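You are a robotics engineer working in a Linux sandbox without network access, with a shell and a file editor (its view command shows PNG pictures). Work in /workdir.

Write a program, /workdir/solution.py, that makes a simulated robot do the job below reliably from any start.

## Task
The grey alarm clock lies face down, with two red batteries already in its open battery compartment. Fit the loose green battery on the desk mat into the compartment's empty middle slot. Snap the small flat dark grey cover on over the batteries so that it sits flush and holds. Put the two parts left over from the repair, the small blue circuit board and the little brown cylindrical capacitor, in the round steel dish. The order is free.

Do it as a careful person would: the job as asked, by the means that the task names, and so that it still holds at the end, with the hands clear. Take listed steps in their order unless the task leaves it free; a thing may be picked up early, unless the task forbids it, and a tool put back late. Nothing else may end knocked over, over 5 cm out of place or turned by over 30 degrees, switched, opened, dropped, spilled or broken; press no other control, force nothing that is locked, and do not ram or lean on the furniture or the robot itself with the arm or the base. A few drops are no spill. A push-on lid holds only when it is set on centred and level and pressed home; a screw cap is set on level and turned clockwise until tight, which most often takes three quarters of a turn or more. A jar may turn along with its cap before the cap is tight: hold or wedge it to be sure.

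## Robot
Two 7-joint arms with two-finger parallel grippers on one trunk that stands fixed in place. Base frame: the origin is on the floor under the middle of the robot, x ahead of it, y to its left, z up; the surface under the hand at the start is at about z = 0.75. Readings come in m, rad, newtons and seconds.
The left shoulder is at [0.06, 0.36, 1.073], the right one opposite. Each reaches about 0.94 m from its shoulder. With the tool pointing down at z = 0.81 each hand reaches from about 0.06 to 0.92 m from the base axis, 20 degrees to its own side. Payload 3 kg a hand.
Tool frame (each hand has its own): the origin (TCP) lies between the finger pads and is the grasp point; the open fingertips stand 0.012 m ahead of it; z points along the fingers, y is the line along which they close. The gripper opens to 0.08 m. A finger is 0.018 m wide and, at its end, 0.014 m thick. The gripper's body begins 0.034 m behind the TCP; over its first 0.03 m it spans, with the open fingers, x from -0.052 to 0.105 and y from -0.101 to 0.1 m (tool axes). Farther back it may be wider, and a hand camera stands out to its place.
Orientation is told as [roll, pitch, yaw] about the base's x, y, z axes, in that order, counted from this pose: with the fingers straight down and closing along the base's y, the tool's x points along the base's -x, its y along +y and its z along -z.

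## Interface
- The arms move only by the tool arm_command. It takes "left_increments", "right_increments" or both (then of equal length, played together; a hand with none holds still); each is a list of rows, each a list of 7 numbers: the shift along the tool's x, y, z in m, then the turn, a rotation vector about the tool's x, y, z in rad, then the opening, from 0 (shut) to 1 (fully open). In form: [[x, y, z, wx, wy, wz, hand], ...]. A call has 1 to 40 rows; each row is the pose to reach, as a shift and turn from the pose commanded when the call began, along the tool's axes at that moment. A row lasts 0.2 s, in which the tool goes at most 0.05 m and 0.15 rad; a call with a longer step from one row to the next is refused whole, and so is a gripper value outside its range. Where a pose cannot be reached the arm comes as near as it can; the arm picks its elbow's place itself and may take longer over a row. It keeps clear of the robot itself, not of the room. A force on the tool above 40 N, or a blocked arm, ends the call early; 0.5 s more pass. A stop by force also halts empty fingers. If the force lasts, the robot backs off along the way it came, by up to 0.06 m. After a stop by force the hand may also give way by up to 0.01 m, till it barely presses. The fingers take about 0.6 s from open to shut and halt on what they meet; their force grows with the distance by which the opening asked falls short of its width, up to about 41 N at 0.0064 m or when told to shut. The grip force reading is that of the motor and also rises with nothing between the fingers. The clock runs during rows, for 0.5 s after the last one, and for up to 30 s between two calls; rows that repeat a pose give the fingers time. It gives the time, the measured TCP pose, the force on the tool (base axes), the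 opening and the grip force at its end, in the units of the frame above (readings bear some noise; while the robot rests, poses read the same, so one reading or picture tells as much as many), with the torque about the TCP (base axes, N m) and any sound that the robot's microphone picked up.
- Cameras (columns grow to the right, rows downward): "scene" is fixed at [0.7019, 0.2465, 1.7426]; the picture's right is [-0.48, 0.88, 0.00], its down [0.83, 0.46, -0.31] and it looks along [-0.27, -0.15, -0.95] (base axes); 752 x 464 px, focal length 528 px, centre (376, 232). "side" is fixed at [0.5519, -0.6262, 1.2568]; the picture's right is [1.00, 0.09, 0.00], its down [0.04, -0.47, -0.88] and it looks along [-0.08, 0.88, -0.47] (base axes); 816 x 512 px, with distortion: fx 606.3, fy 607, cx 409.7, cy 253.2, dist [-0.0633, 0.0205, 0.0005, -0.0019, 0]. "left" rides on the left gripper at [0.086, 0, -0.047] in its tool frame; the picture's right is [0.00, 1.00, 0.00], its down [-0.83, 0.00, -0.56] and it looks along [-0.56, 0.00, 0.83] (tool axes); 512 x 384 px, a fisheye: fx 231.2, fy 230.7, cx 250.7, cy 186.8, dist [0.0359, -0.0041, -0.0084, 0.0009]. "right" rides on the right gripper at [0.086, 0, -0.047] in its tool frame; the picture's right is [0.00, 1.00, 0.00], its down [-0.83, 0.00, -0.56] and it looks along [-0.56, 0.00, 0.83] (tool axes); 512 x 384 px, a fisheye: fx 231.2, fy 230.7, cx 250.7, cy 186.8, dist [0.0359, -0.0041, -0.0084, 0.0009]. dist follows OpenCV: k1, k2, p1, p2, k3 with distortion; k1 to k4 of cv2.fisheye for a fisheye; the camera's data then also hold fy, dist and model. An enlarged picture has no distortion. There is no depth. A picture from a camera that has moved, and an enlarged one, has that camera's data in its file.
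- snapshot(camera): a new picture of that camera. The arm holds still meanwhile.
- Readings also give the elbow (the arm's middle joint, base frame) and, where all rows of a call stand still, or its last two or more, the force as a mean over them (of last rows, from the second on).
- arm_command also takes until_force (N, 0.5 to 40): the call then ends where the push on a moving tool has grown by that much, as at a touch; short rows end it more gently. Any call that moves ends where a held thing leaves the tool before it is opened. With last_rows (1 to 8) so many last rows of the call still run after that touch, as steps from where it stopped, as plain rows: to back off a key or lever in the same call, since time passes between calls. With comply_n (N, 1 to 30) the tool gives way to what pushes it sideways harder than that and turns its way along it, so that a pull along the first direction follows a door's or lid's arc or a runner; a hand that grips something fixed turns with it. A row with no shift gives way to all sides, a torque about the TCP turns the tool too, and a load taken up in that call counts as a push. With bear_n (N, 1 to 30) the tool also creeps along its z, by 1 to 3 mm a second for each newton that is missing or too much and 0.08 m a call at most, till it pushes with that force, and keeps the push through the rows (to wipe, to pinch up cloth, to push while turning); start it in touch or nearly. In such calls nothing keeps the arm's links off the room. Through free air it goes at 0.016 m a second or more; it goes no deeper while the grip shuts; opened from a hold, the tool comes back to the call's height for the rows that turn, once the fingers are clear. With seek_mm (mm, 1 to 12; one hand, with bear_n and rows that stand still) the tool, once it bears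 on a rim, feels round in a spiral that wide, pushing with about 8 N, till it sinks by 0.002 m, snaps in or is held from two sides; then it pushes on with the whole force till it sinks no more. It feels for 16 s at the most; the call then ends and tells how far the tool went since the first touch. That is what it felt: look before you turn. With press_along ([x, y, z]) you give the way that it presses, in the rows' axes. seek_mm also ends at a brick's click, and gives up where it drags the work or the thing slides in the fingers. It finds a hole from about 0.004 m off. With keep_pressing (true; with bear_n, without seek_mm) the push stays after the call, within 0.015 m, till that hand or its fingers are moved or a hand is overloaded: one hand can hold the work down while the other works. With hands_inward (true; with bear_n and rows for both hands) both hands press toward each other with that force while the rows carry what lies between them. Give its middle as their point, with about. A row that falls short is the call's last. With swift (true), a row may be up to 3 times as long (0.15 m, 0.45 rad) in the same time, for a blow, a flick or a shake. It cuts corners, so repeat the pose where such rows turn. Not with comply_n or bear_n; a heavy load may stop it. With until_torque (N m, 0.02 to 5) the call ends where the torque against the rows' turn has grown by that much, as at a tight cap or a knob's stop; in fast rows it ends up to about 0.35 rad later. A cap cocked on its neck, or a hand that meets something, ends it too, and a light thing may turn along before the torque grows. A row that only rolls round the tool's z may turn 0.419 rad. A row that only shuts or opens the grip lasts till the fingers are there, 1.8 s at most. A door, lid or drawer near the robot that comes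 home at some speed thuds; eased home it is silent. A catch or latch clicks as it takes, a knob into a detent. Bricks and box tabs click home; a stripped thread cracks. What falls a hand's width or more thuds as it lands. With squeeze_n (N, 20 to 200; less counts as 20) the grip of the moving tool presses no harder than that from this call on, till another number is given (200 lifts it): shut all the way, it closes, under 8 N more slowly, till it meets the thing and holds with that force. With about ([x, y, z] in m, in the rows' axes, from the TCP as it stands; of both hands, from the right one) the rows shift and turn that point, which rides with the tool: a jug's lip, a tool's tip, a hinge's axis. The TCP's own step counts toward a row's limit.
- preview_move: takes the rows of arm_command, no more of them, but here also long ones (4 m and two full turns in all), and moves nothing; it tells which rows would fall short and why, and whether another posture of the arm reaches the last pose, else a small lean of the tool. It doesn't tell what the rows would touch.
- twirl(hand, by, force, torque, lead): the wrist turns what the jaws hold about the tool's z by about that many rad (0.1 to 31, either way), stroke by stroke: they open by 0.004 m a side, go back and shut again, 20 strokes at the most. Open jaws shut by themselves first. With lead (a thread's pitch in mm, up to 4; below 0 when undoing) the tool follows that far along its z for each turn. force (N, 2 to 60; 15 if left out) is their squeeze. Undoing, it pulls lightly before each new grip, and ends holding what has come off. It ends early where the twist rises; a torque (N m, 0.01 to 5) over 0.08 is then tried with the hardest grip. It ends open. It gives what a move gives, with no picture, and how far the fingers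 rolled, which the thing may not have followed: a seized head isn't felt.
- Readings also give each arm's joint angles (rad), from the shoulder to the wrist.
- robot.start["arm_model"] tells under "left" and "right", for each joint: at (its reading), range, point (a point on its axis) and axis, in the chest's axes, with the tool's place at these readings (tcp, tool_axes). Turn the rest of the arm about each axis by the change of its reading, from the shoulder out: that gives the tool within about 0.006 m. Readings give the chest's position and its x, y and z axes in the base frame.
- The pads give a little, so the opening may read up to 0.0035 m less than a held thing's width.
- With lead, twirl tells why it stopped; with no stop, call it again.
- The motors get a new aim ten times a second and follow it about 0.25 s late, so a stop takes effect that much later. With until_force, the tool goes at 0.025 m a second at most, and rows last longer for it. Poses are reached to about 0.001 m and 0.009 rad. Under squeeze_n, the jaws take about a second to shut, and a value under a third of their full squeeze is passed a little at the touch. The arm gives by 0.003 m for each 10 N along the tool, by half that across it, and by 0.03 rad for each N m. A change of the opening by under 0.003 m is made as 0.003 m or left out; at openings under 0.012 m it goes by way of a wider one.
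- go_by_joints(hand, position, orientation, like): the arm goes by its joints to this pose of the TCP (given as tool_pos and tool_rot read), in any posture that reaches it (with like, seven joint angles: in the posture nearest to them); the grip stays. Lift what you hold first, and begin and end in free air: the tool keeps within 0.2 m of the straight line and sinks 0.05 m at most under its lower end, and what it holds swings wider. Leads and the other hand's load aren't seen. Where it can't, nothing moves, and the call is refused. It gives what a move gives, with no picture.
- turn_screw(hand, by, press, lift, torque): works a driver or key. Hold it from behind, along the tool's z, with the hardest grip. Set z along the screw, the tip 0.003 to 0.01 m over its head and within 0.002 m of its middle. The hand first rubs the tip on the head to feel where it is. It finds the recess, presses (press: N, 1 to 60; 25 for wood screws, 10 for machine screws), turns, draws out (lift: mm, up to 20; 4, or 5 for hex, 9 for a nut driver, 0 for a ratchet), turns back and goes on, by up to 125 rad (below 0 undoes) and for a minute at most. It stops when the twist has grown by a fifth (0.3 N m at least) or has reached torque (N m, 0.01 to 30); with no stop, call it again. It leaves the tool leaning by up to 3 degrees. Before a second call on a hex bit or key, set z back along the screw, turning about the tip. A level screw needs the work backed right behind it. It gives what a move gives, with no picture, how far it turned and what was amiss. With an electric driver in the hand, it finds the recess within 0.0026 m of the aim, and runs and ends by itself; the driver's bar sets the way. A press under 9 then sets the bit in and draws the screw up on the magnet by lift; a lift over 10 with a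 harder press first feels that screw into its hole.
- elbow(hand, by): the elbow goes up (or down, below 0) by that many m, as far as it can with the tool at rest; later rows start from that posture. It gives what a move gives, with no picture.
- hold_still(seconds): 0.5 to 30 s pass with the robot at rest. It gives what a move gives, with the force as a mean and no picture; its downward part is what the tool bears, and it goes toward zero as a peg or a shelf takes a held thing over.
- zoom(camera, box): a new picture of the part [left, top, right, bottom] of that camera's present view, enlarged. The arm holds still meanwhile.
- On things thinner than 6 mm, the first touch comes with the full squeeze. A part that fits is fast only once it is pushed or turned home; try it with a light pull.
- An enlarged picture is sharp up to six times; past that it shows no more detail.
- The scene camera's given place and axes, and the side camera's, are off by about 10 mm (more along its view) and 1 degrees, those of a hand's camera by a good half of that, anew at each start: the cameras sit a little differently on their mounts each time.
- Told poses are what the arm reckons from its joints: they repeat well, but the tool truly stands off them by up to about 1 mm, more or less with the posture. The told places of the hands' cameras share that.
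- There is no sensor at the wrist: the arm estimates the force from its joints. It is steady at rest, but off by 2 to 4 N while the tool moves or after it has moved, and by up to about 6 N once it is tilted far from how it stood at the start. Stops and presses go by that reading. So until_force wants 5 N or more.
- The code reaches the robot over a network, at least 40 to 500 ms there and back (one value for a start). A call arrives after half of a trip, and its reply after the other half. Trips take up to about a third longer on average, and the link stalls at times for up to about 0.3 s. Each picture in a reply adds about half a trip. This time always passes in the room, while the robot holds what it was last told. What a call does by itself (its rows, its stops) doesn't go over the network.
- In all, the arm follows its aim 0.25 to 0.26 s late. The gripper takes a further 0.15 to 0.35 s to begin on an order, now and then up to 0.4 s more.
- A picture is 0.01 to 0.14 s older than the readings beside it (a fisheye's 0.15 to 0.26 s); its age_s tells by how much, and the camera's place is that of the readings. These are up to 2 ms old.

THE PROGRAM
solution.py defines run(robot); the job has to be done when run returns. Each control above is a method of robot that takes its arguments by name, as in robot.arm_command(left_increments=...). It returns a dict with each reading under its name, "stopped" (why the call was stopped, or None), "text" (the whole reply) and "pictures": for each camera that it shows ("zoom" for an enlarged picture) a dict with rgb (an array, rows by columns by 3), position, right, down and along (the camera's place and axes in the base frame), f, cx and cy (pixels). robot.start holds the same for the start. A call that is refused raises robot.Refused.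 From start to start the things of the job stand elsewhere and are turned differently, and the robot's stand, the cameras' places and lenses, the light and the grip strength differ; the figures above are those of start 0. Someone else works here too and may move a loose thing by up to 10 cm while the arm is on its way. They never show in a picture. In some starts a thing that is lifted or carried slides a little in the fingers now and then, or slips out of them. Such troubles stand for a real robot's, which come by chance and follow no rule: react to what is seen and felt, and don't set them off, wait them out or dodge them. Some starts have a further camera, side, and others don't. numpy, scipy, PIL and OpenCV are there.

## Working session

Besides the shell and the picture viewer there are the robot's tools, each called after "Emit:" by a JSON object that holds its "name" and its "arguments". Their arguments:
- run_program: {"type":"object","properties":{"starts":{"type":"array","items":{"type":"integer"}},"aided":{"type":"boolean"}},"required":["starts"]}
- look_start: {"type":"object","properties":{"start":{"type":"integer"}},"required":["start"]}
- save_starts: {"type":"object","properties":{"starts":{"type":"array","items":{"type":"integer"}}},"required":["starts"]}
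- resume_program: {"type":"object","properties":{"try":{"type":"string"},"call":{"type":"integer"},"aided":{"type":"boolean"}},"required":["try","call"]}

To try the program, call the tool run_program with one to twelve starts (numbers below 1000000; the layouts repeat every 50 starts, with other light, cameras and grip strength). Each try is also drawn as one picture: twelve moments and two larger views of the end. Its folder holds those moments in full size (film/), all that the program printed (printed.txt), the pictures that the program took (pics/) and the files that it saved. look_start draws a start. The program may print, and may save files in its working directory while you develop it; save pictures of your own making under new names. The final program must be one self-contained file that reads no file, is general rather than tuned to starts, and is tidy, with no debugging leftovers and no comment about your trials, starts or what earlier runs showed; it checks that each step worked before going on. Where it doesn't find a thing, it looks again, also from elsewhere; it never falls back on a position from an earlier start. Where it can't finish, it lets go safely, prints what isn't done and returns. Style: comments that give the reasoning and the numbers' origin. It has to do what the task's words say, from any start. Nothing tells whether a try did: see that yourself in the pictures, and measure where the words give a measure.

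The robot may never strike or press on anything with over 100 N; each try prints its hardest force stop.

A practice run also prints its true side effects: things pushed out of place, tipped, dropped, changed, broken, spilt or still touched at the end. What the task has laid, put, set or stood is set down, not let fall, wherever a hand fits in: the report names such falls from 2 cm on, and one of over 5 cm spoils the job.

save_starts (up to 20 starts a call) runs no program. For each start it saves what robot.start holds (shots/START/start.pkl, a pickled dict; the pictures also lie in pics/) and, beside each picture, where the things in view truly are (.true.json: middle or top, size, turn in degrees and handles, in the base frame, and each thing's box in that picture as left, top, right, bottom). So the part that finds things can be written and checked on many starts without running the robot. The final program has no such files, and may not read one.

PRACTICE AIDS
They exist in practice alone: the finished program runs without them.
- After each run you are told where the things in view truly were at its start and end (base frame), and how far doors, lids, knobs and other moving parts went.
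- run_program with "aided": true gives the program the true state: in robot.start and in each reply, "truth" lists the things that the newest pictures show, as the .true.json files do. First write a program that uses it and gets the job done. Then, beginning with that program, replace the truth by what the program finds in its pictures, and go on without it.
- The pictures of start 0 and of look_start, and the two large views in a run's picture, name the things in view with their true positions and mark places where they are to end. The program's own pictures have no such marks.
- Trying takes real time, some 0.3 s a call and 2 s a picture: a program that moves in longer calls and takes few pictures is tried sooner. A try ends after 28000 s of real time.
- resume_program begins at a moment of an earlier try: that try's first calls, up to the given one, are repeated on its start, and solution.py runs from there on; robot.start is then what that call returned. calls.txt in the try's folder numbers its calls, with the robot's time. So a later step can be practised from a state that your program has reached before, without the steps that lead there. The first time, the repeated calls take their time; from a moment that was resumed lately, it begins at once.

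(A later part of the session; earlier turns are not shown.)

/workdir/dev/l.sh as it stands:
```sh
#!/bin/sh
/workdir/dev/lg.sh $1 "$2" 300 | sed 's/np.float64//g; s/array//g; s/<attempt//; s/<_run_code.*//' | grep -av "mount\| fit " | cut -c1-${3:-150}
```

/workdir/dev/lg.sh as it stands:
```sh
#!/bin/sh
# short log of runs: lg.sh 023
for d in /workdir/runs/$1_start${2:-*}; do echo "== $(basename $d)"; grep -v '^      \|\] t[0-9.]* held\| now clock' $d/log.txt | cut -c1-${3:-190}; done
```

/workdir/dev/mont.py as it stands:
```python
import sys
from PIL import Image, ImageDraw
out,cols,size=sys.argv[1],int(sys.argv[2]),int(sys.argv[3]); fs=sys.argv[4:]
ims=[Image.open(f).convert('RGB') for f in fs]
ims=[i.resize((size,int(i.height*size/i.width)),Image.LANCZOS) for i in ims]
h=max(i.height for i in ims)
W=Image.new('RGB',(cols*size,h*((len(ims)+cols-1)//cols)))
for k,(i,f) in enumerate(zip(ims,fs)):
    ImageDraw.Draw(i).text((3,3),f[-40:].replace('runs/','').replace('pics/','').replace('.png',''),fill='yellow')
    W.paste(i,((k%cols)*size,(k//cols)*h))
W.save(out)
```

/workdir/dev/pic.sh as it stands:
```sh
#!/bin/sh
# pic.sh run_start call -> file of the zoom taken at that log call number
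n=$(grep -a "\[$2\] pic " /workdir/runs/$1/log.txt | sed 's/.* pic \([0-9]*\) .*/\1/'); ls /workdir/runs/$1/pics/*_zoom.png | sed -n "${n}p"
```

Emit:
{"name": "run_program", "arguments": {"starts": [0,2,9,34,49], "aided": true}}

```text
start 0: the program ran to its end; ended at 356 s after 235 calls; force stops 0; side effects: none; picture: runs/029_start0/film.png
truly, at the start (base frame, m): small battery middle [0.48, 0.022, 0.758], turned 84.0 degrees; centre clock battery slot top [0.603, 0.275, 0.779], turned -95.0 degrees; alarm clock middle [0.605, 0.296, 0.772], turned -95.0 degrees; salvaged circuit board middle [0.534, -0.113, 0.757], turned 132.0 degrees; steel parts dish middle [0.702, -0.04, 0.774], turned -86.0 degrees; capacitor middle [0.453, 0.037, 0.759], turned -89.0 degrees; test lead plug middle [0.486, 0.34, 0.787], turned -5.0 degrees; range dial middle [0.481, 0.375, 0.783], turned to 135.0 degrees (shut 0.0, open 270.0); test lead plug middle [0.485, 0.326, 0.787], turned -5.0 degrees; space key middle [0.667, 0.375, 0.782], slid to -0.0 (shut 0.0, open 0.004); alt key middle [0.669, 0.447, 0.782], slid to -0.0 (shut 0.0, open 0.004); v key middle [0.687, 0.396, 0.782], slid to -0.0 (shut 0.0, open 0.004); c key middle [0.688, 0.415, 0.782], slid to -0.0 (shut 0.0, open 0.004); sys key middle [0.67, 0.47, 0.782], slid to -0.0 (shut 0.0, open 0.004); menu mouse button middle [0.585, 0.094, 0.775], slid to -0.0 (shut 0.0, open 0.001); b key middle [0.686, 0.377, 0.782], slid to -0.0 (shut 0.0, open 0.004)
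truly, at the end (base frame, m): small battery middle [0.604, 0.275, 0.784], turned -95.0 degrees; centre clock battery slot top [0.604, 0.275, 0.779], turned -95.0 degrees; alarm clock middle [0.606, 0.295, 0.772], turned -95.0 degrees; salvaged circuit board middle [0.719, -0.038, 0.771], turned 102.0 degrees; steel parts dish middle [0.702, -0.04, 0.774], turned -86.0 degrees; capacitor middle [0.678, -0.047, 0.773], turned 102.0 degrees; range dial middle [0.481, 0.375, 0.783], turned to 135.0 degrees (shut 0.0, open 270.0); test lead plug middle [0.486, 0.34, 0.787], turned -5.0 degrees; multimeter middle [0.481, 0.379, 0.766], turned -5.0 degrees; test lead plug middle [0.485, 0.326, 0.787], turned -5.0 degrees; fine brush middle [0.536, 0.555, 0.756], turned -22.0 degrees; test probe middle [0.557, 0.371, 0.759], turned -88.0 degrees; sys key middle [0.67, 0.47, 0.782], slid to -0.0 (shut 0.0, open 0.004); ctrl key middle [0.671, 0.494, 0.782], slid to -0.0 (shut 0.0, open 0.004); alt key middle [0.669, 0.447, 0.782], slid to -0.0 (shut 0.0, open 0.004); ribbon cable middle [0.568, 0.296, 0.778], its own corners [[0.566, 0.304, 0.762], [0.565, 0.287, 0.762], [0.578, 0.287, 0.788], [0.579, 0.304, 0.788]], 53% lying open
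truly, parts that move: range dial turns from 0 (shut) to 270 (open) degrees: 135 at the start, 135 to 135 on the way, 135 at the end; space key slides from 0 (shut) to 4 (open) mm: -0 at the start, -0 to -0 on the way, -0 at the end; alt key slides from 0 (shut) to 4 (open) mm: -0 at the start, -0 to -0 on the way, -0 at the end; v key slides from 0 (shut) to 4 (open) mm: -0 at the start, -0 to -0 on the way, -0 at the end; c key slides from 0 (shut) to 4 (open) mm: -0 at the start, -0 to -0 on the way, -0 at the end; sys key slides from 0 (shut) to 4 (open) mm: -0 at the start, -0 to -0 on the way, -0 at the end; menu mouse button slides from 0 (shut) to 1 (open) mm: -0 at the start, -0 to -0 on the way, -0 at the end; b key slides from 0 (shut) to 4 (open) mm: -0 at the start, -0 to -0 on the way, -0 at the end

start 2: the program ran to its end; ended at 375 s after 231 calls; force stops 0; side effects: none; picture: runs/029_start2/film.png
truly, at the start (base frame, m): small battery middle [0.606, -0.016, 0.758], turned -75.0 degrees; centre clock battery slot top [0.653, 0.225, 0.779], turned -95.0 degrees; alarm clock middle [0.655, 0.246, 0.772], turned -95.0 degrees; salvaged circuit board middle [0.591, -0.19, 0.757], turned -101.0 degrees; steel parts dish middle [0.73, -0.1, 0.774], turned -90.0 degrees; capacitor middle [0.621, -0.091, 0.759], turned 53.0 degrees; small battery middle [0.641, 0.227, 0.785], turned -92.0 degrees; test lead plug middle [0.536, 0.29, 0.787], turned -5.0 degrees; test lead plug middle [0.535, 0.276, 0.787], turned -5.0 degrees; ribbon cable middle [0.617, 0.246, 0.777], its own corners [[0.614, 0.254, 0.762], [0.614, 0.237, 0.762], [0.627, 0.237, 0.788], [0.628, 0.254, 0.788]], 53% lying open; small battery middle [0.664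, 0.224, 0.785], turned -92.0 degrees; range dial middle [0.531, 0.325, 0.783], turned to 135.0 degrees (shut 0.0, open 270.0); second alt key middle [0.715, 0.254, 0.782], slid to -0.0 (shut 0.0, open 0.004); space key middle [0.717, 0.325, 0.782], slid to -0.0 (shut 0.0, open 0.004); ribbon end tab middle [0.612, 0.245, 0.762], turned -90.0 degrees; fn key middle [0.714, 0.23, 0.782], slid to -0.0 (shut 0.0, open 0.004)
truly, at the end (base frame, m): small battery middle [0.655, 0.225, 0.784], turned -95.0 degrees; centre clock battery slot top [0.655, 0.225, 0.779], turned -95.0 degrees; alarm clock middle [0.657, 0.245, 0.772], turned -95.0 degrees; salvaged circuit board middle [0.749, -0.098, 0.771], turned 96.0 degrees; steel parts dish middle [0.731, -0.1, 0.774], turned -90.0 degrees; capacitor middle [0.704, -0.096, 0.773], turned -84.0 degrees; range dial middle [0.531, 0.325, 0.783], turned to 135.0 degrees (shut 0.0, open 270.0); fine brush middle [0.586, 0.505, 0.756], turned -22.0 degrees; multimeter middle [0.531, 0.329, 0.766], turned -5.0 degrees; test lead plug middle [0.536, 0.29, 0.787], turned -5.0 degrees; test lead plug middle [0.535, 0.276, 0.787], turned -5.0 degrees; phone middle [0.573, 0.649, 0.758], turned -70.0 degrees; phone charger middle [0.547, 0.739, 0.818], turned -90.0 degrees; test probe middle [0.607, 0.321, 0.759], turned -88.0 degrees; travel adaptor middle [0.499, 0.736, 0.798], turned -90.0 degrees; test lead middle [0.475, 0.399, 0.694]
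truly, parts that move: range dial turns from 0 (shut) to 270 (open) degrees: 135 at the start, 135 to 135 on the way, 135 at the end; second alt key slides from 0 (shut) to 4 (open) mm: -0 at the start, -0 to -0 on the way, -0 at the end; space key slides from 0 (shut) to 4 (open) mm: -0 at the start, -0 to -0 on the way, -0 at the end; fn key slides from 0 (shut) to 4 (open) mm: -0 at the start, -0 to -0 on the way, -0 at the end; menu mouse button slides from 0 (shut) to 1 (open) mm: -0 at the start, -0 to -0 on the way, -0 at the end; scroll wheel turns from 0 (shut) to 360 (open) degrees: -0 at the start, -0 to -0 on the way, -0 at the end; keypad enter key slides from 0 (shut) to 4 (open) mm: -0 at the start, -0 to -0 on the way, -0 at the end; monitor power button slides from 0 (shut) to 2 (open) mm: -0 at the start, -0 to -0 on the way, -0 at the end

start 9: the program ran to its end; ended at 373 s after 230 calls; force stops 0; side effects: none; picture: runs/029_start9/film.png
truly, at the start (base frame, m): small battery middle [0.436, -0.028, 0.758], turned 52.0 degrees; centre clock battery slot top [0.553, 0.225, 0.779], turned -95.0 degrees; alarm clock middle [0.555, 0.246, 0.772], turned -95.0 degrees; salvaged circuit board middle [0.376, -0.131, 0.757], turned 157.0 degrees; steel parts dish middle [0.63, -0.1, 0.774], turned -90.0 degrees; capacitor middle [0.529, -0.051, 0.759], turned -81.0 degrees; test lead plug middle [0.436, 0.29, 0.787], turned -5.0 degrees; test lead plug middle [0.435, 0.276, 0.787], turned -5.0 degrees; range dial middle [0.431, 0.325, 0.783], turned to 135.0 degrees (shut 0.0, open 270.0); monitor power button middle [0.87, -0.027, 0.963], slid to -0.0 (shut 0.0, open 0.002); multimeter middle [0.431, 0.329, 0.766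], turned -5.0 degrees; ribbon cable middle [0.517, 0.246, 0.777], its own corners [[0.514, 0.254, 0.762], [0.514, 0.237, 0.762], [0.527, 0.237, 0.788], [0.528, 0.254, 0.788]], 53% lying open; small battery middle [0.541, 0.227, 0.785], turned -92.0 degrees; test probe middle [0.507, 0.321, 0.759], turned -88.0 degrees; small battery middle [0.564, 0.224, 0.785], turned -92.0 degrees; space key middle [0.617, 0.325, 0.782], slid to -0.0 (shut 0.0, open 0.004)
truly, at the end (base frame, m): small battery middle [0.557, 0.222, 0.784], turned -95.0 degrees; centre clock battery slot top [0.557, 0.222, 0.779], turned -95.0 degrees; alarm clock middle [0.559, 0.243, 0.772], turned -95.0 degrees; salvaged circuit board middle [0.648, -0.098, 0.771], turned 100.0 degrees; steel parts dish middle [0.63, -0.1, 0.774], turned -90.0 degrees; capacitor middle [0.605, -0.106, 0.773], turned 99.0 degrees; fine brush middle [0.486, 0.505, 0.756], turned -22.0 degrees; computer power button middle [0.655, -0.503, 1.121], slid to -0.0 (shut 0.0, open 0.002); range dial middle [0.431, 0.325, 0.783], turned to 135.0 degrees (shut 0.0, open 270.0); ctrl key middle [0.621, 0.444, 0.782], slid to -0.0 (shut 0.0, open 0.004); multimeter middle [0.431, 0.329, 0.766], turned -5.0 degrees; sys key middle [0.621, 0.42, 0.782], slid to -0.0 (shut 0.0, open 0.004); test lead plug middle [0.436, 0.29, 0.787], turned -5.0 degrees; alt key middle [0.62, 0.397, 0.782], slid to -0.0 (shut 0.0, open 0.004); shift key middle [0.64, 0.434, 0.782], slid to -0.0 (shut 0.0, open 0.004); test lead plug middle [0.435, 0.276, 0.787], turned -5.0 degrees
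truly, parts that move: range dial turns from 0 (shut) to 270 (open) degrees: 135 at the start, 135 to 135 on the way, 135 at the end; monitor power button slides from 0 (shut) to 2 (open) mm: -0 at the start, -0 to -0 on the way, -0 at the end; space key slides from 0 (shut) to 4 (open) mm: -0 at the start, -0 to -0 on the way, -0 at the end; ctrl key slides from 0 (shut) to 4 (open) mm: -0 at the start, -0 to -0 on the way, -0 at the end; sys key slides from 0 (shut) to 4 (open) mm: -0 at the start, -0 to -0 on the way, -0 at the end; alt key slides from 0 (shut) to 4 (open) mm: -0 at the start, -0 to -0 on the way, -0 at the end; shift key slides from 0 (shut) to 4 (open) mm: -0 at the start, -0 to -0 on the way, -0 at the end; keypad enter key slides from 0 (shut) to 4 (open) mm: -0 at the start, -0 to -0 on the way, -0 at the end

start 34: the program ran to its end; ended at 364 s after 263 calls; force stops 0; side effects: none; picture: runs/029_start34/film.png
truly, at the start (base frame, m): small battery middle [0.581, -0.099, 0.758], turned -80.0 degrees; centre clock battery slot top [0.603, 0.175, 0.779], turned -95.0 degrees; alarm clock middle [0.605, 0.196, 0.772], turned -95.0 degrees; salvaged circuit board middle [0.54, -0.205, 0.757], turned -131.0 degrees; steel parts dish middle [0.68, -0.15, 0.774], turned -90.0 degrees; capacitor middle [0.525, -0.057, 0.759], turned 61.0 degrees; test lead plug middle [0.486, 0.24, 0.787], turned -5.0 degrees; range dial middle [0.481, 0.275, 0.783], turned to 135.0 degrees (shut 0.0, open 270.0); test lead plug middle [0.485, 0.226, 0.787], turned -5.0 degrees; multimeter middle [0.481, 0.279, 0.766], turned -5.0 degrees; ribbon cable middle [0.567, 0.196, 0.777], its own corners [[0.564, 0.204, 0.762],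 [0.564, 0.187, 0.762], [0.577, 0.187, 0.788], [0.578, 0.204, 0.788]], 53% lying open; test probe middle [0.557, 0.271, 0.759], turned -88.0 degrees; small battery middle [0.591, 0.177, 0.785], turned -92.0 degrees; clock circuit board middle [0.549, 0.189, 0.757], turned -90.0 degrees; small battery middle [0.614, 0.174, 0.785], turned -92.0 degrees; space key middle [0.667, 0.275, 0.782], slid to -0.0 (shut 0.0, open 0.004)
truly, at the end (base frame, m): small battery middle [0.608, 0.182, 0.784], turned -94.0 degrees; centre clock battery slot top [0.608, 0.182, 0.779], turned -94.0 degrees; alarm clock middle [0.609, 0.203, 0.772], turned -94.0 degrees; salvaged circuit board middle [0.697, -0.15, 0.771], turned 93.0 degrees; steel parts dish middle [0.681, -0.15, 0.774], turned -90.0 degrees; capacitor middle [0.653, -0.153, 0.773], turned -87.0 degrees; space key middle [0.667, 0.275, 0.782], slid to -0.0 (shut 0.0, open 0.004); alt key middle [0.669, 0.347, 0.782], slid to -0.0 (shut 0.0, open 0.004); c key middle [0.688, 0.315, 0.782], slid to -0.0 (shut 0.0, open 0.004); v key middle [0.687, 0.296, 0.782], slid to -0.0 (shut 0.0, open 0.004); x key middle [0.688, 0.334, 0.782], slid to -0.0 (shut 0.0, open 0.004); b key middle [0.686, 0.277, 0.782], slid to -0.0 (shut 0.0, open 0.004); sys key middle [0.67, 0.37, 0.782], slid to -0.0 (shut 0.0, open 0.004); z key middle [0.689, 0.353, 0.782], slid to -0.0 (shut 0.0, open 0.004); n key middle [0.686, 0.258, 0.782], slid to -0.0 (shut 0.0, open 0.004); f key middle [0.706, 0.305, 0.782], slid to -0.0 (shut 0.0, open 0.004)
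truly, parts that move: range dial turns from 0 (shut) to 270 (open) degrees: 135 at the start, 135 to 135 on the way, 135 at the end; space key slides from 0 (shut) to 4 (open) mm: -0 at the start, -0 to -0 on the way, -0 at the end; menu mouse button slides from 0 (shut) to 1 (open) mm: -0 at the start, -0 to -0 on the way, -0 at the end; scroll wheel turns from 0 (shut) to 360 (open) degrees: -0 at the start, -0 to -0 on the way, -0 at the end; keypad enter key slides from 0 (shut) to 4 (open) mm: -0 at the start, -0 to -0 on the way, -0 at the end; keypad period key slides from 0 (shut) to 4 (open) mm: -0 at the start, -0 to -0 on the way, -0 at the end; main mouse button slides from 0 (shut) to 1 (open) mm: -0 at the start, -0 to -0 on the way, -0 at the end; monitor power button slides from 0 (shut) to 2 (open) mm: -0 at the start, -0 to -0 on the way, -0 at the end
CRASH

start 49: the program ran to its end; ended at 382 s after 257 calls; force stops 0; side effects: none; picture: runs/029_start49/film.png
truly, at the start (base frame, m): small battery middle [0.518, -0.059, 0.758], turned -95.0 degrees; centre clock battery slot top [0.603, 0.275, 0.779], turned -95.0 degrees; alarm clock middle [0.605, 0.296, 0.772], turned -95.0 degrees; salvaged circuit board middle [0.483, -0.12, 0.757], turned -6.0 degrees; steel parts dish middle [0.691, -0.083, 0.774], turned 20.0 degrees; capacitor middle [0.483, -0.053, 0.759], turned -70.0 degrees; test lead plug middle [0.486, 0.34, 0.787], turned -5.0 degrees; test lead plug middle [0.485, 0.326, 0.787], turned -5.0 degrees; range dial middle [0.481, 0.375, 0.783], turned to 135.0 degrees (shut 0.0, open 270.0); multimeter middle [0.481, 0.379, 0.766], turned -5.0 degrees; ribbon cable middle [0.567, 0.296, 0.777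], its own corners [[0.564, 0.304, 0.762], [0.564, 0.287, 0.762], [0.577, 0.287, 0.788], [0.578, 0.304, 0.788]], 53% lying open; small battery middle [0.591, 0.277, 0.785], turned -92.0 degrees; test probe middle [0.557, 0.371, 0.759], turned -88.0 degrees; small battery middle [0.614, 0.274, 0.785], turned -92.0 degrees; menu mouse button middle [0.585, 0.094, 0.775], slid to -0.0 (shut 0.0, open 0.001); computer mouse middle [0.547, 0.111, 0.773], turned -91.0 degrees
truly, at the end (base frame, m): small battery middle [0.606, 0.276, 0.784], turned -95.0 degrees; centre clock battery slot top [0.607, 0.276, 0.779], turned -95.0 degrees; alarm clock middle [0.609, 0.297, 0.772], turned -95.0 degrees; salvaged circuit board middle [0.71, -0.081, 0.771], turned -82.0 degrees; steel parts dish middle [0.691, -0.083, 0.774], turned 20.0 degrees; capacitor middle [0.663, -0.078, 0.773], turned -81.0 degrees; range dial middle [0.481, 0.375, 0.783], turned to 135.0 degrees (shut 0.0, open 270.0); test lead plug middle [0.486, 0.34, 0.787], turned -5.0 degrees; multimeter middle [0.481, 0.379, 0.766], turned -5.0 degrees; test lead plug middle [0.485, 0.326, 0.787], turned -5.0 degrees; fine brush middle [0.536, 0.555, 0.756], turned -22.0 degrees; test probe middle [0.557, 0.371, 0.759], turned -88.0 degrees; sys key middle [0.671, 0.471, 0.782], slid to -0.0 (shut 0.0, open 0.004); ctrl key middle [0.671, 0.494, 0.782], slid to -0.0 (shut 0.0, open 0.004); alt key middle [0.67, 0.447, 0.782], slid to -0.0 (shut 0.0, open 0.004); computer power button middle [0.705, -0.453, 1.121], slid to -0.0 (shut 0.0, open 0.002)
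truly, parts that move: range dial turns from 0 (shut) to 270 (open) degrees: 135 at the start, 135 to 135 on the way, 135 at the end; menu mouse button slides from 0 (shut) to 1 (open) mm: -0 at the start, -0 to -0 on the way, -0 at the end; scroll wheel turns from 0 (shut) to 360 (open) degrees: -0 at the start, -0 to -0 on the way, -0 at the end; sys key slides from 0 (shut) to 4 (open) mm: -0 at the start, -0 to -0 on the way, -0 at the end; ctrl key slides from 0 (shut) to 4 (open) mm: -0 at the start, -0 to -0 on the way, -0 at the end; keypad plus key slides from 0 (shut) to 4 (open) mm: -0 at the start, -0 to -0 on the way, -0 at the end; keypad minus key slides from 0 (shut) to 4 (open) mm: -0 at the start, -0 to -0 on the way, -0 at the end; computer power button slides from 0 (shut) to 2 (open) mm: -0 at the start, -0 to -0 on the way, -0 at the end
```

```bash
cd /workdir; for s in 0 2 9 49; do echo == $s; dev/l.sh 029 $s 140 | grep -av "^ *\[[0-9]*\] t.* held\|glance" | head -60; done; echo == 34; dev/l.sh 029 34 160 | grep -av " held"| tail -50
```

```text
== 0
== 029_start0
[28]    grasp circuit board [ 0.5337 -0.113   0.755 ] turn 0 open 0.038 True room 0.1 floor 0.753
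[35]    touch 0.7533
[42]    dish floor 0.0003
[57]    grasp capacitor [0.453 0.035 0.759] turn 0 open 0.015 False room 0.0019 floor 0.753
[63]    touch 0.7532
    [67] t94.7 SLID cap [-2.5  0.1  8.5  0.2  2.   0.3 11.3] [0.657, -0.04, 0.808] [0.802, 0.815] settle<carry<put_in_dish
[72]    dish floor 0.0039
[113]    grasp battery [0.4804 0.0325 0.7582] turn 0 open 0.0165 True room 0.0406 floor 0.753
[119]    touch 0.7534
    [123] t185.4 SLID bat [-11.   -0.2   9.2   0.1   4.    0.2   9. ] [0.597, 0.307, 0.807] [0.8, 0.814] settle<carry<approach_slot<lay_batt
[131]    lay short -0.0004
    [133] t197.6 now bat [0.602, 0.275, 0.79] -96.0 15 [0.779, 0.801] from [0.602, 0.276, 0.795] set_opening<release<lay_battery<fit_battery
[137]    battery [-1.7  0.2] -2.4
    [145] t214.4 now bat [0.604, 0.277, 0.79] -96.0 15 [0.779, 0.8] from [0.602, 0.275, 0.79] pinch<fit_battery
[151]    battery [ 0.2 -0. ] -1.9
[156]    press 0.7969 0.7969 [-2.1  0.6  0. ]
    [165] t244.3 now bat [0.605, 0.279, 0.786] -96.0 5 [0.779, 0.794] from [0.604, 0.277, 0.79] pinch<fit_battery
    [167] t247.1 now bat [0.604, 0.275, 0.786] -96.0 3 [0.779, 0.792] from [0.605, 0.279, 0.786] pinch<fit_battery
[171]    battery [ 0.  -0.5] -1.3
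[176]    press 0.7892 0.7891 [-2.1  0.6 10.3]
[180]    battery [-0.3 -0.7] -0.4
[183]    cover [194.2  21.8] 4.8 0.756 0.83
[187]    grasp cover [0.5994 0.47   0.756 ] turn 0 open 0.046 True room 0.0112 floor 0.753
[193]    touch 0.7534
[202]    cover touch 0.7939
[207]    cover [-0.6  0.5] 0.1 0.7944 0.83
    [219] ODD bear<press_cover<fit_cover ['heard: snap']
[219]    snap snap 32 [-5.3  0.3 24.3] 0.7951 0.7935
[221]    after 0.7938
[225]    cover [-1.   0.4] 0.1 0.7935 0.83
calls 235 pics 54 t 355.5 cpu 16
== 2
== 029_start2
[28]    grasp circuit board [ 0.5906 -0.1907  0.755 ] turn 0 open 0.038 True room 0.0543 floor 0.753
[34]    touch 0.7533
    [38] t57.1 SLID pcb [ 0.4 -0.5  8.5 -0.1  0.   0.  31. ] [0.74, -0.102, 0.807] [0.803, 0.811] settle<carry<put_in_dish
[42]    dish floor 0.0008
[57]    grasp capacitor [ 0.6228 -0.0891  0.759 ] turn -20 open 0.024 False room 0.0035 floor 0.753
[63]    touch 0.7535
[70]    dish floor 0.0005
[112]    grasp battery [ 0.6088 -0.0269  0.7582] turn 0 open 0.0165 True room 0.0267 floor 0.753
[118]    touch 0.7533
[129]    lay short -0.0009
    [131] t207.5 now bat [0.653, 0.225, 0.79] -95.0 15 [0.779, 0.8] from [0.653, 0.226, 0.795] set_opening<release<lay_battery<fit_battery
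[135]    battery [-1.4 -0.6] -1.5
    [143] t226.4 now bat [0.655, 0.228, 0.79] -94.0 15 [0.779, 0.8] from [0.653, 0.225, 0.79] pinch<fit_battery
[149]    battery [ 0.1 -0.6] -0.9
    [153] t244.6 now bat [0.653, 0.227, 0.788] -95.0 10 [0.779, 0.797] from [0.655, 0.228, 0.79] touch<feel<press_battery<fit_battery
[154]    press 0.797 0.797 [-0.2  0.9 -0.2]
    [164] t260.0 now bat [0.655, 0.229, 0.786] -95.0 4 [0.779, 0.792] from [0.653, 0.227, 0.788] pinch<fit_battery
    [165] t261.6 now bat [0.655, 0.226, 0.786] -95.0 4 [0.779, 0.792] from [0.655, 0.229, 0.786] pinch<fit_battery
[169]    battery [-0.  -0.8] -0.3
[174]    press 0.7893 0.7893 [-2.  -0.1 10.3]
[178]    battery [-0.1 -1.1] -0.1
[181]    cover [192.7  22.2] 5.4 0.756 0.83
[185]    grasp cover [0.6498 0.4191 0.756 ] turn 0 open 0.046 True room 0.0104 floor 0.753
[191]    touch 0.7532
[200]    cover touch 0.7935
[205]    cover [-0.5 -0.5] 0.2 0.7935 0.83
    [214] ODD bear<press_cover<fit_cover ['heard: snap']
[214]    snap snap 23 [-4.   3.1 17.4] 0.7951 0.7936
[216]    after 0.7939
[220]    cover [-0.6 -0.8] 0.2 0.7935 0.83
calls 231 pics 54 t 375.1 cpu 17
== 9
== 029_start9
[28]    grasp circuit board [ 0.3757 -0.1309  0.755 ] turn 0 open 0.038 True room 0.0195 floor 0.753
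[35]    touch 0.7533
[42]    dish floor 0.0005
[57]    grasp capacitor [ 0.5288 -0.0534  0.759 ] turn 0 open 0.018 False room 0.0062 floor 0.753
[63]    touch 0.7534
[71]    dish floor 0.0006
[112]    grasp battery [ 0.4434 -0.0201  0.7582] turn 0 open 0.0165 True room 0.0447 floor 0.753
[118]    touch 0.7535
[129]    lay short -0.0008
    [131] t204.0 now bat [0.553, 0.224, 0.79] -95.0 15 [0.779, 0.801] from [0.554, 0.226, 0.795] set_opening<release<lay_battery<fit_battery
[135]    battery [-1.5 -1. ] -1.5
    [143] t222.1 now bat [0.555, 0.228, 0.79] -95.0 15 [0.779, 0.801] from [0.553, 0.224, 0.79] pinch<fit_battery
    [145] t225.0 now bat [0.555, 0.225, 0.789] -95.0 13 [0.779, 0.799] from [0.555, 0.228, 0.79] pinch<fit_battery
[149]    battery [-0.1 -0.8] -1.3
[154]    press 0.7974 0.7974 [ 0.1 -1.   1.6]
    [163] t252.9 now bat [0.557, 0.225, 0.786] -95.0 7 [0.779, 0.793] from [0.555, 0.225, 0.789] pinch<fit_battery
[169]    battery [ 0.1 -1.1] -0.6
    [174] t272.4 now bat [0.556, 0.223, 0.784] -96.0 2 [0.779, 0.789] from [0.557, 0.225, 0.786] bear<press_battery<fit_battery
[174]    press 0.7904 0.7895 [-4.  -0.9 13.9]
[178]    battery [-0.2 -1.3] -0.3
[181]    cover [195.2  24.4] 5.6 0.756 0.81
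[185]    grasp cover [0.5511 0.4193 0.756 ] turn 0 open 0.046 True room 0.0131 floor 0.753
[192]    touch 0.7536
[201]    cover touch 0.7938
[206]    cover [-1.4 -1.4] -0.4 0.7934 0.8
    [214] ODD bear<press_cover<fit_cover ['heard: snap']
[214]    snap snap 20 [-4.3  1.4 14.4] 0.7955 0.7938
[216]    after 0.7941
[220]    cover [-1.7 -1.7] 0.1 0.7934 0.8
calls 230 pics 54 t 372.6 cpu 16
== 49
== 029_start49
[28]    grasp circuit board [ 0.4827 -0.1205  0.755 ] turn 0 open 0.038 True room 0.0138 floor 0.753
    [34] t45.4 JUMP pcb [0.556, -0.155, 0.757] -5.0 0 [0.753, 0.761] from [0.483, -0.12, 0.757] touch<pick<put_in_dish
[35]    touch 0.7532
[38] SETBACK the fingers missed the circuit board
[53]    grasp circuit board [ 0.5563 -0.155   0.755 ] turn 0 open 0.038 True room 0.0425 floor 0.753
[59]    touch 0.7534
[67]    dish floor 0.0004
[82]    grasp capacitor [ 0.4848 -0.0627  0.759 ] turn 0 open 0.018 True room 0.0031 floor 0.753
[88]    touch 0.7533
[96]    dish floor 0.0001
[137]    grasp battery [ 0.5176 -0.0695  0.7582] turn 0 open 0.0165 True room 0.1 floor 0.753
[143]    touch 0.7535
[154]    lay short -0.0001
    [156] t220.7 now bat [0.603, 0.273, 0.79] -100.0 15 [0.779, 0.8] from [0.602, 0.276, 0.796] set_opening<release<lay_battery<fit_battery
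[160]    battery [-1.4  1.1] -6.0
    [167] t236.8 now bat [0.605, 0.276, 0.79] -100.0 15 [0.779, 0.8] from [0.603, 0.273, 0.79] pinch<fit_battery
    [169] t239.6 now bat [0.605, 0.279, 0.789] -100.0 12 [0.779, 0.799] from [0.605, 0.276, 0.79] pinch<fit_battery
    [171] t242.4 now bat [0.604, 0.276, 0.789] -99.0 12 [0.78, 0.799] from [0.605, 0.279, 0.789] pinch<fit_battery
[174]    battery [-0.1  1.3] -5.3
[179]    press 0.7972 0.7972 [0.  0.9 1.7]
    [187] t266.5 now bat [0.606, 0.274, 0.788] -98.0 15 [0.779, 0.798] from [0.604, 0.276, 0.789] pinch<fit_battery
    [188] t267.9 now bat [0.606, 0.277, 0.788] -96.0 15 [0.779, 0.796] from [0.606, 0.274, 0.788] pinch<fit_battery
[194]    battery [0.4 0.5] -1.6
    [198] t285.6 now bat [0.607, 0.276, 0.784] -95.0 13 [0.778, 0.79] from [0.606, 0.277, 0.788] touch<feel<press_battery<fit_battery
[199]    press 0.7898 0.7897 [ 0.2  0.6 11. ]
[203]    battery [-0.  -0.5] 0.0
[206]    cover [191.9  21.4] 4.3 0.756 0.8
[210]    grasp cover [0.6005 0.4696 0.756 ] turn 0 open 0.046 True room 0.0112 floor 0.753
[217]    touch 0.7533
[226]    cover touch 0.7937
[231]    cover [-0.7 -0.4] 0.2 0.7953 0.78
    [241] ODD bear<press_cover<fit_cover ['heard: snap']
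[241]    snap snap 26 [-5.5  1.6 20.9] 0.7953 0.7937
[243]    after 0.794
[247]    cover [-0.5 -1.4] 0.2 0.7934 0.77
calls 257 pics 62 t 382.2 cpu 17
== 34
[183]    glance battery compartment (([0.4, 0.6, 0. ]), (0.7), 0.79)
[188]    lay short 0.0001
    [190] t253.9 now bat [0.603, 0.176, 0.79] -96.0 15 [0.779, 0.801] from [0.603, 0.178, 0.794] set_opening<release<lay_battery<fit_battery
[194]    battery [-1.9 -0.4] -1.4
    [202] t270.6 now bat [0.605, 0.179, 0.79] -96.0 15 [0.779, 0.8] from [0.603, 0.176, 0.79] pinch<fit_battery
[208]    battery [-0.1 -0.3] -1.5
[213]    press 0.797 0.797 [ 0.7 -0.5  1.6]
    [222] t299.3 now bat [0.607, 0.182, 0.787] -96.0 11 [0.779, 0.796] from [0.605, 0.179, 0.79] pinch<fit_battery
    [224] t302.0 now bat [0.607, 0.185, 0.786] -95.0 9 [0.779, 0.794] from [0.607, 0.182, 0.787] pinch<fit_battery
[228]    battery [ 0.3 -0.5] -1.0
    [232] t316.6 now bat [0.606, 0.183, 0.784] -95.0 1 [0.779, 0.789] from [0.607, 0.185, 0.786] touch<feel<press_battery<fit_battery
[233]    press 0.7895 0.7893 [-3.2  0.7 11. ]
[237]    battery [-0.2 -1.1] -0.3
[240]    cover [186.   22.1] 5.0 0.756 0.83
[244]    grasp cover [0.6    0.3696 0.756 ] turn 0 open 0.046 True room 0.0078 floor 0.753
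[249]    glance cover (([ 0. , -1.2,  0. ]), (0.0), 0.66)
[251]    touch 0.7535
[257]    glance battery compartment (([-0.2, -0.3,  0. ]), (0.3), 0.57)
    [260] t361.0 now cov [0.606, 0.183, 0.795] -95.0 0 [0.793, 0.797] from [0.605, 0.182, 0.805] touch<lay_cover<fit_cover
[260]    cover touch 0.7954
[260] SETBACK the cover slipped out
[263]    lean 0 [0.6246 0.2668 0.756 ] 175 0.43
[263]    lean 12 [0.6235 0.266  0.7626] 175 0.44
[263]    lean 24 [0.6226 0.2667 0.7687] 175 0.59
[263]    lean 36 [0.6185 0.2589 0.7981] 175 0.59
[263]    lean 48 [0.6272 0.2593 0.7979] 264 0.49
Traceback (most recent call last):
  File "solution.py", line 1174, in run
    try: _run(Px())
  File "solution.py", line 1112, in run
    undone["cover"] = attempt(left, right, fit_cover, 6)
  File "solution.py", line 1091, in attempt
    step(hand)
    ~~~~^^^^^^
  File "solution.py", line 1066, in fit_cover
    lay_cover_flat(hand)
    ~~~~~~~~~~~~~~^^^^^^
  File "solution.py", line 1055, in lay_cover_flat
    found = [find_leaning_cover(view, end, slot.yaw, rad(tilt)) for tilt in (0, 12, 24, 36, 48, 60)]
  File "solution.py", line 538, in find_leaning_cover
    cover = next(find_cover(level, centre, 0.04, 0.0004))
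  File "solution.py", line 526, in find_cover
    np.linspace(1, most, 1 + round((most - 1) / 0.06))))
    ~~~~~~~~~~~^^^^^^^^^^^^^^^^^^^^^^^^^^^^^^^^^^^^^^^
ValueError: Number of samples, -119, must be non-negative.

calls 263 pics 69 t 363.6 cpu 24
```

```bash
cd /workdir; dev/l.sh 029 34 160 | grep -av " held"| head -32; echo; dev/l.sh 028 103 160 | grep -av " held" | head -120
```

```text
== 029_start34
[28]    grasp circuit board [ 0.5395 -0.2051  0.755 ] turn 0 open 0.038 True room 0.0512 floor 0.753
    [30] t35.7 JUMP pcb [0.521, -0.143, 0.757] -143.0 0 [0.753, 0.761] from [0.54, -0.205, 0.757] settle<pick<put_in_dish
    [31] t36.5 JUMP pcb [0.515, -0.126, 0.757] -144.0 0 [0.753, 0.761] from [0.521, -0.143, 0.757] settle<pick<put_in_dish
[32]    glance circuit board None
[32] SETBACK the circuit board is no longer where it was
[47]    grasp circuit board [ 0.5151 -0.1256  0.755 ] turn 0 open 0.038 True room 0.0089 floor 0.753
[51]    glance circuit board None
[51] SETBACK the circuit board is no longer where it was
[60]    grasp circuit board [ 0.5149 -0.1251  0.755 ] turn 0 open 0.038 True room 0.0369 floor 0.753
[64]    glance circuit board None
[66]    touch 0.7532
[72]    glance dish (([ 4.,  5., 28.]), (0.0), 0.21)
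[74]    dish floor 0.0002
[89]    grasp capacitor [ 0.5248 -0.0524  0.759 ] turn -35 open 0.026 False room 0.0006 floor 0.753
[93]    glance capacitor (([1.5, 4.5, 0. ]), (9.6), (0.97))
[95]    touch 0.7531
[101]    glance dish (([-1., -1., 28.]), (0.0), 0.31)
[102]    dish floor 0.0001
[149]    grasp battery [ 0.5808 -0.0989  0.7582] turn 0 open 0.0165 False room 0.0034 floor 0.753
[153]    glance battery (([-0.6,  1. ,  6.3]), (0.3), 0.94)
[155]    touch 0.7535
[171]    grasp battery [ 0.504  -0.1342  0.7582] turn 0 open 0.0165 True room 0.0628 floor 0.753
[175]    glance battery (([1.5, 1.8, 6.5]), (-0.2), 0.94)
[177]    touch 0.7532
    [180] t241.2 SLID bat [12.8 -0.   9.5 -0.   4.   0.3  9.2] [0.515, -0.126, 0.807] [0.801, 0.814] rise<pick<take_battery<lay_battery<fit_battery
[183]    glance battery compartment (([0.4, 0.6, 0. ]), (0.7), 0.79)
[188]    lay short 0.0001
    [190] t253.9 now bat [0.603, 0.176, 0.79] -96.0 15 [0.779, 0.801] from [0.603, 0.178, 0.794] set_opening<release<lay_battery<fit_battery
[194]    battery [-1.9 -0.4] -1.4
    [202] t270.6 now bat [0.605, 0.179, 0.79] -96.0 15 [0.779, 0.8] from [0.603, 0.176, 0.79] pinch<fit_battery
[208]    battery [-0.1 -0.3] -1.5

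== 028_start103
    [8] t16.1 JUMP pcb [0.544, -0.172, 0.757] 134.0 0 [0.753, 0.761] from [0.528, -0.115, 0.757] look<calibration_views<prepare
    [10] t17.3 JUMP pcb [0.553, -0.203, 0.757] 134.0 0 [0.753, 0.761] from [0.544, -0.172, 0.757] rise<look<calibration_views<prepare
[31]    grasp cover [0.6493 0.4197 0.756 ] turn 0 open 0.046 True room 0.009 floor 0.753
[35]    glance cover (([ 0.3, -1.2,  0. ]), (0.0), 0.67)
[37]    touch 0.753
[40] DROP cover [0.665 0.353 0.792]
    [43] t72.9 JUMP cov [0.665, 0.353, 0.755] -90.0 0 [0.753, 0.757] from [0.665, 0.354, 0.806] set_opening<hooked<step
[43] SETBACK dropped on purpose
[63]    grasp cover [0.6651 0.3752 0.756 ] turn 0 open 0.043 False room -0.0014 floor 0.753
[68]    glance cover (([-0.3,  6.6,  0. ]), (-0.5), 0.44)
[70]    touch 0.7741
[70]    grasp cover [0.6622 0.3658 0.756 ] turn 35 open 0.0589 False room -0.0017 floor 0.753
[76]    glance cover (([-0.9,  0.6,  0. ]), (0.0), 0.58)
[78]    touch 0.774
[84]    drag [0.6649 0.3535 0.757 ] [-0.014  0.004  0.   ] 0.7548
    [86] t154.2 JUMP cov [0.653, 0.354, 0.755] -91.0 0 [0.753, 0.757] from [0.665, 0.353, 0.755] bear<drag<make_room<pick<step
[86]    dragged [ 3.2 -5.6  5.1]
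[88] SETBACK the fingers find no room round the cover
[94]    grasp cover [0.6522 0.3544 0.756 ] turn 0 open 0.046 True room 0.0054 floor 0.753
[99]    glance cover (([-0.3, -1.5,  0. ]), (-0.5), 0.44)
[101]    touch 0.7532
[104] DROP cover [0.655 0.337 0.792]
    [107] t188.0 JUMP cov [0.657, 0.344, 0.772] -95.0 36 [0.753, 0.79] from [0.656, 0.338, 0.805] set_opening<hooked<step
[107] SETBACK dropped on purpose
[140]    grasp cover [0.6555 0.341  0.7702] turn 0 open 0.046 True room 0.0077 floor 0.7682
[145]    glance cover (([ 1.2, 10.3,  4.2]), (93.0), 0.25)
[145] SETBACK the cover is no longer where it was
[170]    grasp cover [0.6554 0.3405 0.7702] turn 0 open 0.046 True room 0.0075 floor 0.7682
[175]    glance cover (([ 1.2, 10.2,  4.8]), (93.5), 0.24)
[177]    touch 0.7615
[180] DROP cover [0.655 0.329 0.792]
    [183] t324.1 JUMP cov [0.655, 0.344, 0.772] -95.0 36 [0.753, 0.79] from [0.655, 0.334, 0.807] set_opening<hooked<step
[183] SETBACK dropped on purpose
[199]    grasp cover [0.6547 0.3404 0.7702] turn 0 open 0.046 True room 0.0024 floor 0.7682
[204]    glance cover (([ 2. , 10.5,  4.2]), (93.0), 0.24)
[206]    touch 0.7631
[209] DROP cover [0.655 0.322 0.792]
    [212] t376.2 JUMP cov [0.657, 0.344, 0.772] -95.0 36 [0.753, 0.79] from [0.656, 0.326, 0.807] set_opening<hooked<step
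[212] SETBACK dropped on purpose
[244]    grasp cover [0.6578 0.3544 0.7702] turn 0 open 0.046 False room 0.0056 floor 0.7682
[249]    glance cover (([-12.9, -18.3, -14.2]), (-93.0), 0.4)
[251]    touch 0.7621
[254] DROP cover [0.656 0.315 0.792]
    [257] t460.7 JUMP cov [0.656, 0.304, 0.791] -96.0 11 [0.784, 0.799] from [0.655, 0.304, 0.808] set_opening<hooked<step
[257] SETBACK dropped on purpose
[277]    grasp cover [0.6561 0.3034 0.7892] turn 0 open 0.046 True room 0.1 floor 0.792
[282]    glance cover (([-0.2,  4. ,  3.5]), (0.5), 0.3)
[283]    touch 0.7863
    [293] t527.5 SLID cov [-0.3 -0.1 10.4 -0.1  0.  -0.1 39.4] [0.65, 0.419, 0.755] [0.753, 0.757] touch<set_down<step
[295] None
calls 295 pics 77 t 531.1 cpu 74
```

```bash
cd /workdir; grep -a "lean" runs/028_start103/log.txt | grep -av "pic\|mv" | head -40; python3 dev/mont.py tmp/a.png 3 500 $(dev/pic.sh 029_start34 51) $(dev/pic.sh 029_start34 64) $(dev/pic.sh 029_start34 263)
```

```text
(no output)
```

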